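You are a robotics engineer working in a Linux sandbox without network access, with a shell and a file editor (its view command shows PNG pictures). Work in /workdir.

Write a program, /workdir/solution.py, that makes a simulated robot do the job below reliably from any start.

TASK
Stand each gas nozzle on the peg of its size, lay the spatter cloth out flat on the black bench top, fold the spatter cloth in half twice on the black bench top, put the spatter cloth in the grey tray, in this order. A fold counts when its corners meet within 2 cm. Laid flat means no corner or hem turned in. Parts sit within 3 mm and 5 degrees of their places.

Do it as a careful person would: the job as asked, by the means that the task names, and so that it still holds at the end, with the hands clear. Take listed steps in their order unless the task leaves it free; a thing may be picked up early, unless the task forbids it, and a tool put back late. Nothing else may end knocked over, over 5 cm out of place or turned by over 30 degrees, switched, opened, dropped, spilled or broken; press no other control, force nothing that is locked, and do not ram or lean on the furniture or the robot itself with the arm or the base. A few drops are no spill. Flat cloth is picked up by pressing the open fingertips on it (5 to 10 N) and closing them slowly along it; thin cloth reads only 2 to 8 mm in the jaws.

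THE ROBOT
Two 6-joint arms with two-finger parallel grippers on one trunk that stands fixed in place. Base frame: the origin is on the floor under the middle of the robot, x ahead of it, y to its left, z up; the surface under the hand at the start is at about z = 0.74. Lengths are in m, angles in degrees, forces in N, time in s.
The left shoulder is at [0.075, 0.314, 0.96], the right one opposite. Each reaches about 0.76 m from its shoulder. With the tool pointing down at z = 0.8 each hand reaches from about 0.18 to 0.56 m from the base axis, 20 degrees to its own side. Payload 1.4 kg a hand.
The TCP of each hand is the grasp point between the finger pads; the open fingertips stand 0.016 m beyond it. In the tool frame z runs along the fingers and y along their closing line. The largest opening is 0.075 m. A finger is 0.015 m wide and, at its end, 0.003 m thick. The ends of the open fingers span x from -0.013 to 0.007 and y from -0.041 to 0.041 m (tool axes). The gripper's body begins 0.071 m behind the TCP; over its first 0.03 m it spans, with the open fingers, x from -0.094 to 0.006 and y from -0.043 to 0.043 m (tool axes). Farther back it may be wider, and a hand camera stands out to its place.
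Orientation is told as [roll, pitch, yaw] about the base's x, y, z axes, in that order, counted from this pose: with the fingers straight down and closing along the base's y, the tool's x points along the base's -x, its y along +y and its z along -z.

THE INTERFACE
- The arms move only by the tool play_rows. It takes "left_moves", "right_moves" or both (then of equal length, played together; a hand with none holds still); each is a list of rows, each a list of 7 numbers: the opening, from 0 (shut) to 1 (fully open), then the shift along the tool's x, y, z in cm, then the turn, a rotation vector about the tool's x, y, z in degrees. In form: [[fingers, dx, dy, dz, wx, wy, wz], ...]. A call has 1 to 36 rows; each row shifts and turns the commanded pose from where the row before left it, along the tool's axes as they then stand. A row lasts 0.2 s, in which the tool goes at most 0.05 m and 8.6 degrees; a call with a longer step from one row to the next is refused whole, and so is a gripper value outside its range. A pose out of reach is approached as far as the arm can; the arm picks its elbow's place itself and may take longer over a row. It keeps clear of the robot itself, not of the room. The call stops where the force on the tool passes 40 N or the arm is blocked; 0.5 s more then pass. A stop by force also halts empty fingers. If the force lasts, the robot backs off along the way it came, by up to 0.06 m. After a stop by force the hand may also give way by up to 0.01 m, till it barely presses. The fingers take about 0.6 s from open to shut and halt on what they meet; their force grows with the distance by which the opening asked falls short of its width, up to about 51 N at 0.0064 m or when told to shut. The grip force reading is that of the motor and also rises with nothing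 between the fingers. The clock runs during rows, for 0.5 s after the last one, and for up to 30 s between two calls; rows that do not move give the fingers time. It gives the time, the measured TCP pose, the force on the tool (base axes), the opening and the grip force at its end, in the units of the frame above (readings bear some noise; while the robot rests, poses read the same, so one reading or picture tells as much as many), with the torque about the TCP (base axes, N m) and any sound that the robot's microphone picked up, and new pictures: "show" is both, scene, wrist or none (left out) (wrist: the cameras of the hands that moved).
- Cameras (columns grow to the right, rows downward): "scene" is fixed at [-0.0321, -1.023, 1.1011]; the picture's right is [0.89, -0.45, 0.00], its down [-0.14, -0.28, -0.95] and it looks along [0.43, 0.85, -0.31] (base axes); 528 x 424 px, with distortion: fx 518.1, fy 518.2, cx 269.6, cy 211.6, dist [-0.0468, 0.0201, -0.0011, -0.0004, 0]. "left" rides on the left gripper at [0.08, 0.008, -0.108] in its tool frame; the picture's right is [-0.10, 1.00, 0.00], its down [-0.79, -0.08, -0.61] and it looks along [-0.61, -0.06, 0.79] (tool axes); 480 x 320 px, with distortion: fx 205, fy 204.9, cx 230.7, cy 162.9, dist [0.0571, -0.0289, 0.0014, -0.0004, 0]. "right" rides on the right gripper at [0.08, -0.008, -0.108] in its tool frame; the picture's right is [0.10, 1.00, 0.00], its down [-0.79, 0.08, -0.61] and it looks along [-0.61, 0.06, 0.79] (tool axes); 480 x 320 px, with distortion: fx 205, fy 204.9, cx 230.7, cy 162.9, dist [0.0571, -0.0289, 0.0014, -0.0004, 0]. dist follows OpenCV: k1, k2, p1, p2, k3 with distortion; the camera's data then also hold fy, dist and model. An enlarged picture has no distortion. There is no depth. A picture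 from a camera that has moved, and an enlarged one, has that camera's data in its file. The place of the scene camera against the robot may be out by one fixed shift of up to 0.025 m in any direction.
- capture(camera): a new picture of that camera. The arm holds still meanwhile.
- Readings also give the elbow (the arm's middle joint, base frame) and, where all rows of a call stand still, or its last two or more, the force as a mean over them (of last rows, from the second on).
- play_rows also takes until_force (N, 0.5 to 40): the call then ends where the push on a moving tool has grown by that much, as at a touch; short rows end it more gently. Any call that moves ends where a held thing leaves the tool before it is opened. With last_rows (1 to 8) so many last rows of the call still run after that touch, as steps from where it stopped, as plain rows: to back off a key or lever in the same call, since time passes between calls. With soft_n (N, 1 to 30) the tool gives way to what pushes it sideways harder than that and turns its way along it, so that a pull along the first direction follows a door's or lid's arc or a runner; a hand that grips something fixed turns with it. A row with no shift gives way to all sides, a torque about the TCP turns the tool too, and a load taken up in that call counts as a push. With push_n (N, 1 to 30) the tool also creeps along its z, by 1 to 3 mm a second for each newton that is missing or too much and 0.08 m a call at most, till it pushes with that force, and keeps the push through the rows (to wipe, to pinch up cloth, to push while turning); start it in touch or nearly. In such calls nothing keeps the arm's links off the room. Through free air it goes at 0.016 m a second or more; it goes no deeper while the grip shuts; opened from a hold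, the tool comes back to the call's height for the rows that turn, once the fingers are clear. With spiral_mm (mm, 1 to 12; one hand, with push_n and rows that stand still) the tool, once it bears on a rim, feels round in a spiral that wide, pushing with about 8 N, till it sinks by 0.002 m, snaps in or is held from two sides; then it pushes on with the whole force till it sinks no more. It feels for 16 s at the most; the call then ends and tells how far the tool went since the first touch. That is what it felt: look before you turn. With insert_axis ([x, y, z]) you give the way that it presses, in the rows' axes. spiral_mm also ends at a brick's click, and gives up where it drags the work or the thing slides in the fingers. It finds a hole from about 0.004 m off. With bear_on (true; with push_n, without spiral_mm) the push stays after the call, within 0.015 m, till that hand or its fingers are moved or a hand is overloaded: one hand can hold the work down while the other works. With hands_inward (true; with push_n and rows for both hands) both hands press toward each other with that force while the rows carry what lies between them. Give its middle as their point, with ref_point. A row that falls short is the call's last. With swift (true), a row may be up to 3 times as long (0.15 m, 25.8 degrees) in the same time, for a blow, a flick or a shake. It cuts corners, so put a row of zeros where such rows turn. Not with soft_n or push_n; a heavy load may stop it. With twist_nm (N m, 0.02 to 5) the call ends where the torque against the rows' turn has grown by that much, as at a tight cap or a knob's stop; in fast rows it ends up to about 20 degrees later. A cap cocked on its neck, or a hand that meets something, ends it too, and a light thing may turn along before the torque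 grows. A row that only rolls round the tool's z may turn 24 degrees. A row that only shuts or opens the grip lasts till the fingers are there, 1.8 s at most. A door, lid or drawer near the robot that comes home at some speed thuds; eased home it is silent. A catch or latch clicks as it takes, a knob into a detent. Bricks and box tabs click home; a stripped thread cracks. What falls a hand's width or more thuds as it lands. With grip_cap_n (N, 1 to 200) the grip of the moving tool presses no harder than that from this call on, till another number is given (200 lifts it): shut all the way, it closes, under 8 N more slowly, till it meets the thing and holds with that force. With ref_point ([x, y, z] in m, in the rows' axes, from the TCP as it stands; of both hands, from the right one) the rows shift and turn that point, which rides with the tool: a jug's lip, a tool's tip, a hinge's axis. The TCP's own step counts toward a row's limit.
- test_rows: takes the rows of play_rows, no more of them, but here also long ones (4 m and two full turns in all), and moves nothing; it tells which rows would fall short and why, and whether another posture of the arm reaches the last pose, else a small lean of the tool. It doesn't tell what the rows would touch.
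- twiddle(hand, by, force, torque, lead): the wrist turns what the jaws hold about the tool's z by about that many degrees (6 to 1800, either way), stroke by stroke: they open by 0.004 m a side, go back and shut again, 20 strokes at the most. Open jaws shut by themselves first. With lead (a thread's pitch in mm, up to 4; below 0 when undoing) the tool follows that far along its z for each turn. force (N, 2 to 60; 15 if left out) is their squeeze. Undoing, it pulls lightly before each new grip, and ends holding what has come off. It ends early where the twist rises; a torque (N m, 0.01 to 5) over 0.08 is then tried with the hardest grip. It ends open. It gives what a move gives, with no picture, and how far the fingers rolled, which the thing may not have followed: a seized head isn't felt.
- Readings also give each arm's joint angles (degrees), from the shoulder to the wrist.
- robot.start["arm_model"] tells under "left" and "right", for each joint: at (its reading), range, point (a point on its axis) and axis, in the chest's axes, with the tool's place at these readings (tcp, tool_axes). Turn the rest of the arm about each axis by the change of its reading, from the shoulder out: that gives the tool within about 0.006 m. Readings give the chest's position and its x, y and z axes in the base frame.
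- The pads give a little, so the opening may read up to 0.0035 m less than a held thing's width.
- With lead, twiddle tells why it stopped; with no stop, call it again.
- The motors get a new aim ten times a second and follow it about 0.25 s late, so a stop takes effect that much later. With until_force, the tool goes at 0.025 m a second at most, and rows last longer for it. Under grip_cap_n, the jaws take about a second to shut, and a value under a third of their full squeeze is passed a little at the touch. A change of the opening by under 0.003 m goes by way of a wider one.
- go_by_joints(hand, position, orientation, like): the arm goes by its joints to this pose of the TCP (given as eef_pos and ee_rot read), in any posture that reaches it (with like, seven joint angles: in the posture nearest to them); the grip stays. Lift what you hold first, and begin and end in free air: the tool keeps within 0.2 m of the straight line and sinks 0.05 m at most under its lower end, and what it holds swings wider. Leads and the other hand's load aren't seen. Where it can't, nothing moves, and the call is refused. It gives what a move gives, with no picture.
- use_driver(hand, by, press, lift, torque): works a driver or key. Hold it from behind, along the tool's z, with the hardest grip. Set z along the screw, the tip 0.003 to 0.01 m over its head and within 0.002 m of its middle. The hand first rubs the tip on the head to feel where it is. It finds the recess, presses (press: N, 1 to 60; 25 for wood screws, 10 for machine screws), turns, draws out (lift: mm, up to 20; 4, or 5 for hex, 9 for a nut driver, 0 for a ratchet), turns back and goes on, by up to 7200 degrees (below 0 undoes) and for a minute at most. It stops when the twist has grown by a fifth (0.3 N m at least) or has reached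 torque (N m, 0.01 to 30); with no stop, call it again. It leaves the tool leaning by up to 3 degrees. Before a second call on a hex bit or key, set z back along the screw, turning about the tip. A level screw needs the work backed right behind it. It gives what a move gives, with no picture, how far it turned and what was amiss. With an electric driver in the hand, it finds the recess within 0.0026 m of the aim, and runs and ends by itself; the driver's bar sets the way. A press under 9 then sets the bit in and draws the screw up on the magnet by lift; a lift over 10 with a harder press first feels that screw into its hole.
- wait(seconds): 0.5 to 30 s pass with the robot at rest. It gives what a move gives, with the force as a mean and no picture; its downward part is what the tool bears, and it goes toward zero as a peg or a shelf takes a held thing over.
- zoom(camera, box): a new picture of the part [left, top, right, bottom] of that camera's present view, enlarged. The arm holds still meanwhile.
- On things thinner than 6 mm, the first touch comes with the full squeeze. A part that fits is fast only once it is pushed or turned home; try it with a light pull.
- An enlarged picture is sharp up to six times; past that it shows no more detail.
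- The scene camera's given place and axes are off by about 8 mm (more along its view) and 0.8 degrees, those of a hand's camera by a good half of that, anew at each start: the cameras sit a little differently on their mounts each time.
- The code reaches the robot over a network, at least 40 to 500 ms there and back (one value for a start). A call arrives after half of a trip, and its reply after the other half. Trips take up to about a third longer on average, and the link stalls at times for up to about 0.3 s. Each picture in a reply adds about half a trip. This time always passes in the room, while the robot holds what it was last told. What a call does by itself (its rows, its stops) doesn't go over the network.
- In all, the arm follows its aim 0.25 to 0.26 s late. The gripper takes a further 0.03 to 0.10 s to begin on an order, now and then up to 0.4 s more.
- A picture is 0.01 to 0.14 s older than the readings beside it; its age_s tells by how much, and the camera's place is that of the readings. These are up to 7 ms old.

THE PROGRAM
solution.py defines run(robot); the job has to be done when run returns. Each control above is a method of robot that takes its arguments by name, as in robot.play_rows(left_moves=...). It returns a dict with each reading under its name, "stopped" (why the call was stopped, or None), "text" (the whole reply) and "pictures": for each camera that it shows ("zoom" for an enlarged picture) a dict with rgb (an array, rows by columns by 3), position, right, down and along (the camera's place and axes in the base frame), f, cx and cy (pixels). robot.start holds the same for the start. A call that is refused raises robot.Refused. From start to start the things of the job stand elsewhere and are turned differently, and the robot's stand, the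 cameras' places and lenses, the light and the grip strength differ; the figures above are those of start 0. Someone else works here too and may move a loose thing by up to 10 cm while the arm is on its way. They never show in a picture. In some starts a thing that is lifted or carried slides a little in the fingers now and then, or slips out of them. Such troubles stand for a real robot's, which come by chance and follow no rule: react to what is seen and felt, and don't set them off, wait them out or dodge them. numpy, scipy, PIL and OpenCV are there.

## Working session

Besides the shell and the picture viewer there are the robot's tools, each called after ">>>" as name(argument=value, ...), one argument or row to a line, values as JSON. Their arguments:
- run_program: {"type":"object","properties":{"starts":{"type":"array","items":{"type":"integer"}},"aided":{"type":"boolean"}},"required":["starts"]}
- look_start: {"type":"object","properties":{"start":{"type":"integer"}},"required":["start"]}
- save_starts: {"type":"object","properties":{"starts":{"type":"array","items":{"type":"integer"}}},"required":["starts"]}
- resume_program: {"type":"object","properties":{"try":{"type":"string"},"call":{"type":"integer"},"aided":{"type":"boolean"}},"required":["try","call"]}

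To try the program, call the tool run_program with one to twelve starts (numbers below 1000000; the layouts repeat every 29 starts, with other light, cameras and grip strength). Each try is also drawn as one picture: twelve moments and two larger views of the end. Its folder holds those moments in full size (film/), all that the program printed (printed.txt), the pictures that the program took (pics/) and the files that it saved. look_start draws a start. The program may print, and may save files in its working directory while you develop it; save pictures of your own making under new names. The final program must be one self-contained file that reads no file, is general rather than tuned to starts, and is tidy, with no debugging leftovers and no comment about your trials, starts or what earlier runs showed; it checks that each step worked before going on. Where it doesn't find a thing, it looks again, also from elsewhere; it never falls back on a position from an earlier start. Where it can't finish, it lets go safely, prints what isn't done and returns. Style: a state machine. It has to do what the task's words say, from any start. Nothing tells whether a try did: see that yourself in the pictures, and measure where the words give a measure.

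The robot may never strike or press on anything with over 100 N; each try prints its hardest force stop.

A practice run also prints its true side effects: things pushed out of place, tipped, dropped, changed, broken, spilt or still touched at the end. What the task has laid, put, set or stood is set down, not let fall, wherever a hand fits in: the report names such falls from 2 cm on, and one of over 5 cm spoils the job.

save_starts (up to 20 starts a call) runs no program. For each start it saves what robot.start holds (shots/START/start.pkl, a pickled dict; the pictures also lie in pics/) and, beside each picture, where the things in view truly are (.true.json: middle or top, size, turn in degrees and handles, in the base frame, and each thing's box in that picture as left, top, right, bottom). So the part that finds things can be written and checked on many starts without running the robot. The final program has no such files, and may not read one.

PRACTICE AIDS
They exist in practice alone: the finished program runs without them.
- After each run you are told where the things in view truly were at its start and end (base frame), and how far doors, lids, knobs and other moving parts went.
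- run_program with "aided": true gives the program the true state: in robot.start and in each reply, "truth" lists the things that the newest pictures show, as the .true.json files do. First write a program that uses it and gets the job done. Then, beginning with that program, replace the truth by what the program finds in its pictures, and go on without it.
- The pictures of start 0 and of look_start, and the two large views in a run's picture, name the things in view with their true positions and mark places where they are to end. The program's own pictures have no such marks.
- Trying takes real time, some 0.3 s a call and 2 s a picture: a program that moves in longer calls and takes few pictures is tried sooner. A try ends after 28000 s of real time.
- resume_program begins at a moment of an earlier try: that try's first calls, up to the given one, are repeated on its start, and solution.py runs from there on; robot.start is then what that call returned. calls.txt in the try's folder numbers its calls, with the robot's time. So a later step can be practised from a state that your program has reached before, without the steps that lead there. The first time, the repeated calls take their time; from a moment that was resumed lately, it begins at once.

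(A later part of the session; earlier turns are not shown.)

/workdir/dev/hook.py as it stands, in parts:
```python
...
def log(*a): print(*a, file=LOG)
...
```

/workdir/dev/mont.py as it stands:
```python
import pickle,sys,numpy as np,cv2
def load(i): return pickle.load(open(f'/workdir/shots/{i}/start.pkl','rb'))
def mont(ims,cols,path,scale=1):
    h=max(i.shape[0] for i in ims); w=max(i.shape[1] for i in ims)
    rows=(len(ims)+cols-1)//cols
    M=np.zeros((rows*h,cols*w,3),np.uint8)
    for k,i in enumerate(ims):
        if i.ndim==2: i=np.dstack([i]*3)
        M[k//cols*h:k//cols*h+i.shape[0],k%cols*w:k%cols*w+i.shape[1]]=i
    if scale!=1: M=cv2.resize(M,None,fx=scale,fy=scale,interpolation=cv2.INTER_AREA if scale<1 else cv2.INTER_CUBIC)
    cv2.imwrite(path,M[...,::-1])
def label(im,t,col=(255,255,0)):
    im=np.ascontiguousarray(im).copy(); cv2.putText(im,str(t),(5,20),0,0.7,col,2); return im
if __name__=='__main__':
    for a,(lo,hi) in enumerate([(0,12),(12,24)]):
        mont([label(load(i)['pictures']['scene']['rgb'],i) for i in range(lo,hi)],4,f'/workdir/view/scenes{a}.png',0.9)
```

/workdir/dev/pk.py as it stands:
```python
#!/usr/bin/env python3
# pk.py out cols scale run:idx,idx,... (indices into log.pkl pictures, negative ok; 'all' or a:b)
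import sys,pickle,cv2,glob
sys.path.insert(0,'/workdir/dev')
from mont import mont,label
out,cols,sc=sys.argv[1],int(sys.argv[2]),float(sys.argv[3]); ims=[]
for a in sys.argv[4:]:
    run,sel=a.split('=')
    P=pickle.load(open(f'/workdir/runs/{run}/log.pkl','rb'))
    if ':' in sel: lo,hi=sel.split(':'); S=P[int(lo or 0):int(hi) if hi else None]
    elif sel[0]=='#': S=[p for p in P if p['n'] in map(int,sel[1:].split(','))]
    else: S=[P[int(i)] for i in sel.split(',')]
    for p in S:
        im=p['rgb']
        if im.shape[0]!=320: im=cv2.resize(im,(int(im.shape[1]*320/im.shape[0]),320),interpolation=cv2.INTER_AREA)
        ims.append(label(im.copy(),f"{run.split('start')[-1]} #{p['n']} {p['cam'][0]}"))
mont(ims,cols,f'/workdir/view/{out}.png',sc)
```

View /workdir/view/a.png

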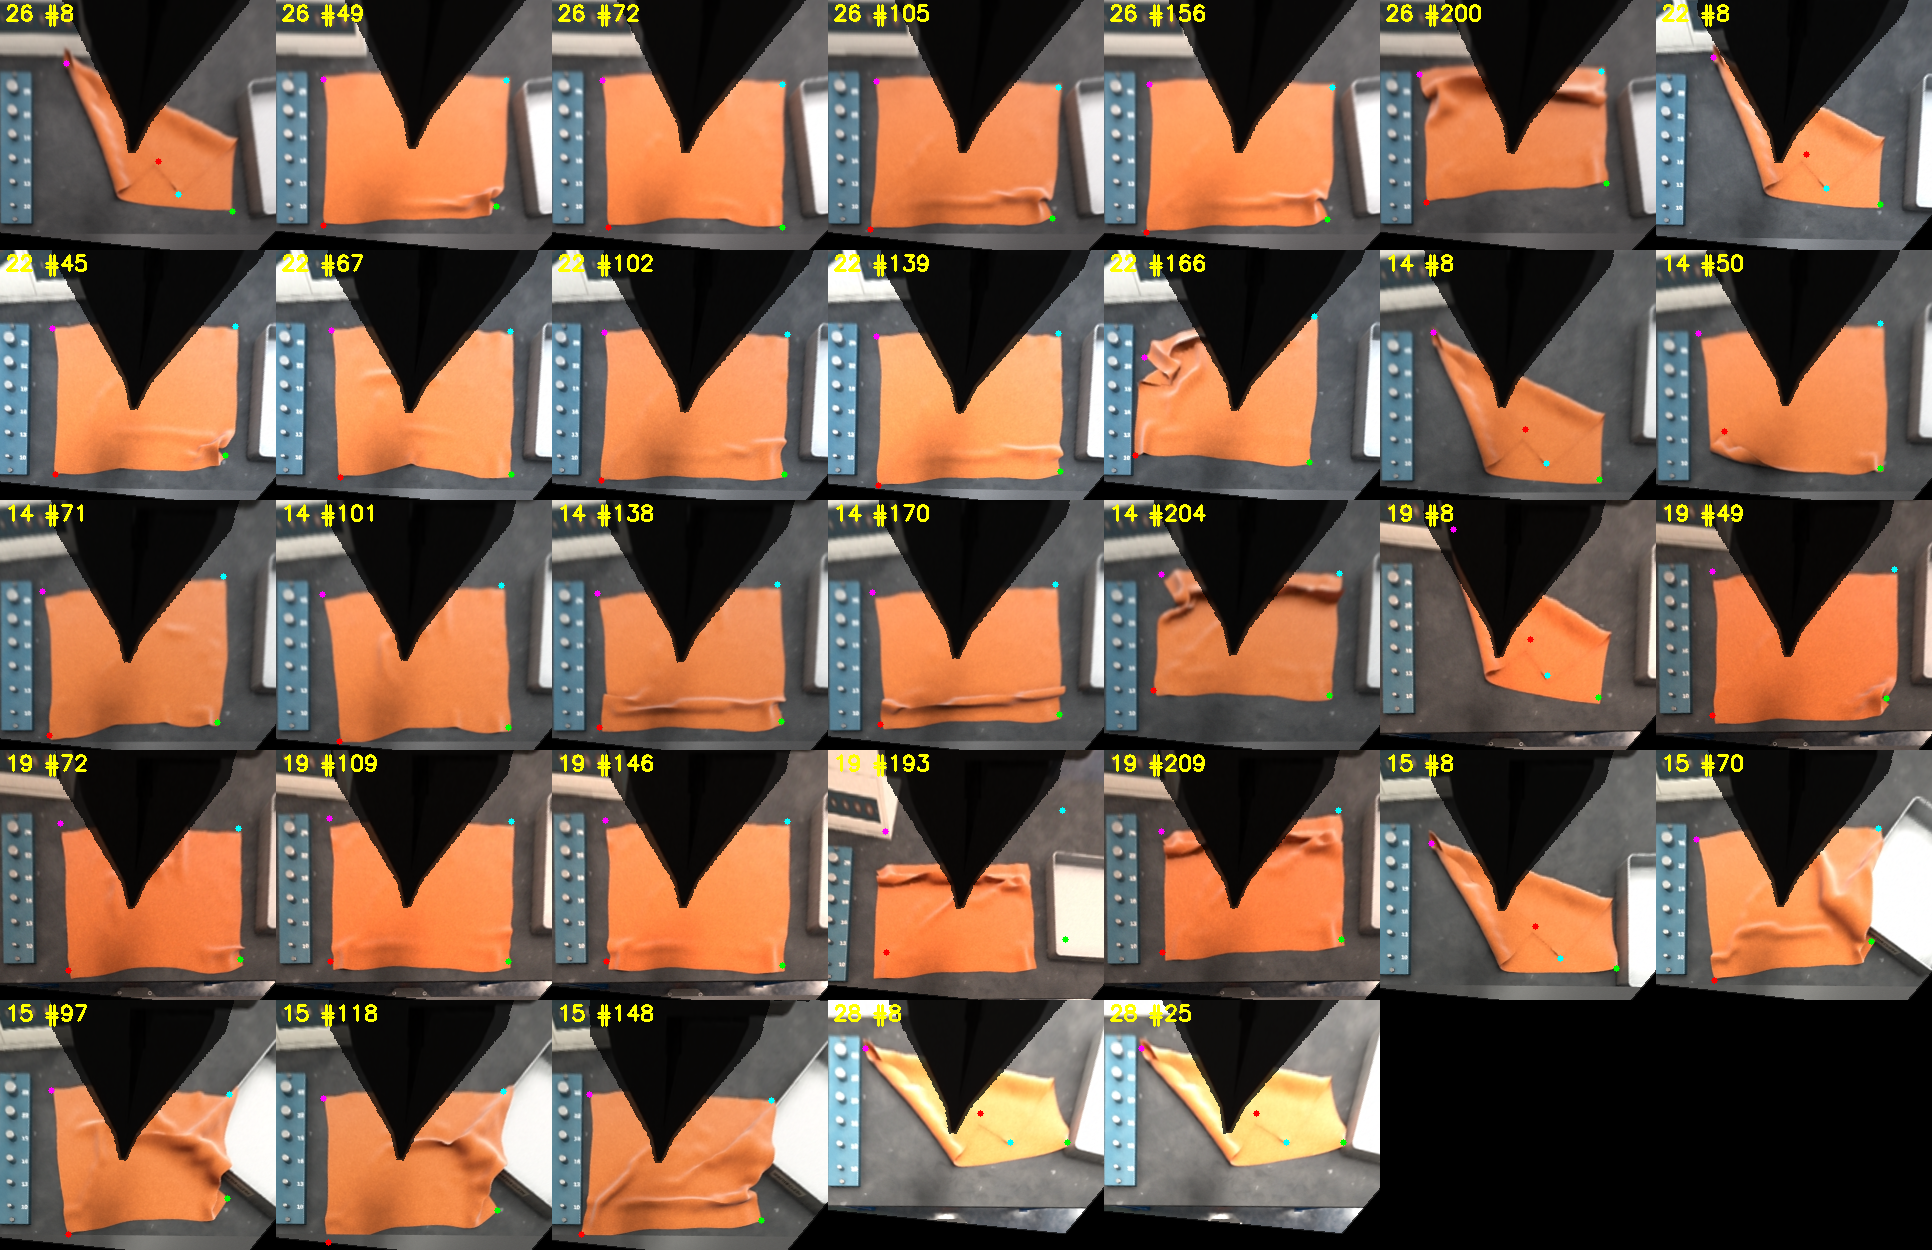

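```bash
cd /workdir; grep -n "^#2[6-9][0-9] \|^#30[0-9] \|^#31[0-9] \|^#32[0-9] " runs/088_start7/log.txt | sed -n '42,66p' | cut -c1-200; grep -n "pinched\|carried" runs/088_start{7,9,14,13,26}/log.txt | cut -c1-140; python - <<'EOF'
import pickle
for k,lo,hi in ((7,305,325),(16,80,100),(17,160,182),(21,190,202),(22,262,280)):
    P=pickle.load(open(f'/workdir/runs/088_start{k}/log.pkl','rb'))
    print(k,[(p['n'],p['cam'][0]) for p in P if lo<=p['n']<=hi and p['cam']!='scene'])
EOF
```

```text
350:#300 t=513.2 play_rows {'left_moves': 16} | l [0.3682, -0.1157, 0.9054] [-5.5, -0.4, 30.5] F[-1.1, 2.3, -0.8] w0.0 42.4 {'left hand out of reach, approached as far as the arm can': 'row 2 (row 2: 
351:#301 t=516.7 play_rows {'left_moves': 14} | l [0.2226, 0.477, 0.9617] [1.9, 1.0, 25.2] F[-2.5, -2.5, -1.1] w0.0749 0.2
352:#302 t=519.1 play_rows {'right_moves': 8} | r [0.3407, -0.1841, 0.997] [5.5, -7.6, -14.6] F[-0.2, 0.3, -1.2] w0.0 42.5
353:#303 t=519.1 capture {'camera': 'right'}
354:#304 t=521.7 play_rows {'right_moves': 9} | r [0.2986, -0.3248, 1.0074] [-2.0, 0.6, -79.0] F[-1.7, 0.5, -1.0] w0.0 42.9
355:#305 t=521.7 capture {'camera': 'right'}
356:#306 t=521.7 capture {'camera': 'scene'}
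357:#306 q sides [13, 7, 10, 9] c0 [354, -79, 10] 0.26 36
360:#306 q M17 [-9,-3,10][-2,-2,5][4,6,3] s[188,220,182,211]b9 put_in
361:#307 t=525.4 play_rows {'right_moves': 12} | r [0.413, -0.2867, 0.8409] [5.8, 0.8, -11.8] F[-0.3, 0.3, 1.3] w0.0583 0.1
362:#308 t=525.4 zoom {'camera': 'right', 'box': [112, 26, 316, 161]}
363:#309 t=526.6 play_rows {'right_moves': 2} | r [0.4075, -0.2738, 0.8005] [6.2, 1.8, -10.6] F[0.5, -0.3, 0.5] w0.0583 0.0
364:#310 t=527.6 play_rows {'right_moves': 2} | r [0.4071, -0.2746, 0.7732] [6.3, 2.0, -10.8] F[0.3, 0.6, 0.7] w0.0583 0.2
365:#311 t=528.4 play_rows {'right_moves': 1} | r [0.4071, -0.2745, 0.7733] [6.3, 2.0, -10.8] F[0.5, -0.3, 0.7] w0.0583 0.1
366:#312 t=531.3 play_rows {'right_moves': 12} | r [0.406, -0.2754, 0.7584] [6.1, 1.8, -11.1] F[-0.6, -0.4, 10.4] w0.0583 0.1
367:#313 t=532.5 play_rows {'right_moves': 3} | r [0.406, -0.275, 0.7583] [5.8, 1.8, -11.1] F[0.3, 0.6, 9.6] w0.0583 0.1
368:#314 t=533.7 play_rows {'right_moves': 3} | r [0.406, -0.2743, 0.7579] [5.1, 1.8, -11.2] F[-0.2, 0.5, 10.4] w0.0583 0.2
369:#315 t=534.9 play_rows {'right_moves': 3} | r [0.4062, -0.2751, 0.7577] [4.6, 1.8, -11.3] F[-1.2, 0.0, 10.4] w0.0583 0.0
370:#316 t=536.1 play_rows {'right_moves': 3} | r [0.4061, -0.2746, 0.7575] [3.9, 1.8, -11.1] F[-0.7, 0.9, 8.4] w0.0583 0.0
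371:#317 t=537.3 play_rows {'right_moves': 3} | r [0.4063, -0.2744, 0.757] [3.6, 1.8, -11.2] F[-1.0, -0.7, 8.0] w0.0583 0.1
372:#318 t=538.5 play_rows {'right_moves': 3} | r [0.4064, -0.2741, 0.7566] [2.8, 1.9, -11.2] F[-1.2, -0.7, 9.7] w0.0583 0.1
373:#319 t=542.1 play_rows {'right_moves': 15} | r [0.4105, -0.2565, 0.7576] [6.6, 2.0, -11.1] F[-0.9, -2.9, 11.6] w0.0065 20.9
374:#320 t=543.8 play_rows {'right_moves': 3} | r [0.4093, -0.2518, 0.7597] [6.9, 2.6, -11.4] F[-0.4, -0.4, 2.9] w0.004 54.8
375:#320 pinch [('r', 4.0)]
377:#321 t=543.8 capture {'camera': 'right'}
runs/088_start7/log.txt:379:#322 pinched sides [13, 8, 10, 9] c0 [351, -80, 10] 0.23 37
runs/088_start7/log.txt:381:   pinched M18 [-10,-2,10][-2,-1,5][5,6,3]
runs/088_start7/log.txt:449:#373 pinched sides [11, 9, 11, 8] c0 [343, -75, 9] 0.24 43
runs/088_start7/log.txt:451:   pinched M17 [-5,-5,9][0,-3,4][5,7,3]
runs/088_start7/log.txt:522:#427 pinched sides [11, 10, 11, 9] c0 [346, -54, 9] 0.24 37
runs/088_start7/log.txt:524:   pinched M18 [-7,-3,9][0,-1,4][6,8,3]
runs/088_start9/log.txt:267:#226 pinched sides [13, 9, 13, 6] c0 [580, 29, 7] 0.25 36
runs/088_start9/log.txt:269:   pinched M19 [-5,-10,7][1,-8,5][9,2,4]
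runs/088_start9/log.txt:343:#283 pinched sides [5, 12, 12, 9] c0 [578, 41, 4] 0.26 30
runs/088_start9/log.txt:345:   pinched M15 [-3,-3,4][4,-7,5][11,3,4]
runs/088_start9/log.txt:349:#286 carried sides [11, 16, 19, 8] c0 [456, -293, 9] 0.25 66
runs/088_start9/log.txt:351:   carried M25 [-8,-6,9][-1,-7,10][16,3,8]
runs/088_start9/log.txt:355:#289 carried sides [11, 16, 20, 8] c0 [456, -295, 9] 0.26 49
runs/088_start9/log.txt:357:   carried M26 [-8,-7,9][0,-8,10][16,3,8]
runs/088_start14/log.txt:437:#375 pinched sides [6, 16, 17, 11] c0 [358, -3, 5] 0.24 47
runs/088_start14/log.txt:439:   pinched M21 [-5,-1,5][5,-5,5][13,10,4]
runs/088_start14/log.txt:508:#427 pinched sides [13, 17, 8, 14] c0 [339, 16, 3] 0.24 38
runs/088_start14/log.txt:510:   pinched M17 [-2,13,3][8,4,5][14,8,4]
runs/088_start14/log.txt:514:#430 carried sides [23, 15, 15, 11] c0 [315, -305, 7] 0.24 74
runs/088_start14/log.txt:516:   carried M24 [-15,17,7][-7,11,8][8,12,6]
runs/088_start14/log.txt:520:#433 carried sides [23, 15, 16, 10] c0 [315, -305, 7] 0.25 50
runs/088_start14/log.txt:522:   carried M24 [-15,17,7][-8,11,8][8,12,6]
runs/088_start13/log.txt:510:#437 pinched sides [17, 14, 9, 12] c0 [449, 148, 6] 0.26 30
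runs/088_start13/log.txt:512:   pinched M21 [8,-15,6][12,-4,4][13,4,1]
runs/088_start13/log.txt:516:#440 carried sides [13, 10, 10, 9] c0 [398, -168, 11] 0.25 66
runs/088_start13/log.txt:518:   carried M19 [2,-12,11][4,-3,9][9,5,6]
runs/088_start13/log.txt:522:#443 carried sides [13, 10, 10, 9] c0 [398, -170, 11] 0.26 42
runs/088_start13/log.txt:524:   carried M19 [2,-12,11][4,-3,9][9,5,6]
runs/088_start26/log.txt:436:#373 pinched sides [23, 17, 8, 9] c0 [215, -88, 9] 0.25 37
runs/088_start26/log.txt:438:   pinched M24 [4,22,9][12,21,5][10,14,2]
runs/088_start26/log.txt:442:#376 carried sides [30, 12, 6, 24] c0 [255, -419, 14] 0.24 81
runs/088_start26/log.txt:444:   carried M30 [-17,22,14][5,16,10][4,12,7]
runs/088_start26/log.txt:448:#379 carried sides [30, 13, 6, 25] c0 [255, -419, 14] 0.24 58
runs/088_start26/log.txt:450:   carried M30 [-17,22,14][6,16,10][5,12,7]
7 [(305, 'r'), (308, 'r'), (321, 'r')]
16 [(80, 'l'), (81, 'r'), (97, 'l'), (98, 'r')]
17 [(162, 'l'), (179, 'l')]
21 [(191, 'l'), (192, 'r'), (200, 'l')]
22 [(263, 'l'), (264, 'r'), (266, 'l'), (267, 'r'), (270, 'l'), (278, 'r')]
```

```bash
cd /workdir; python dev/pk.py a 4 1 '088_start7=#305,308,321' '088_start16=#97,98' '088_start17=#162,179' '088_start21=#191,192,200' '088_start22=#270,278'
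```

```text
(no output)
```

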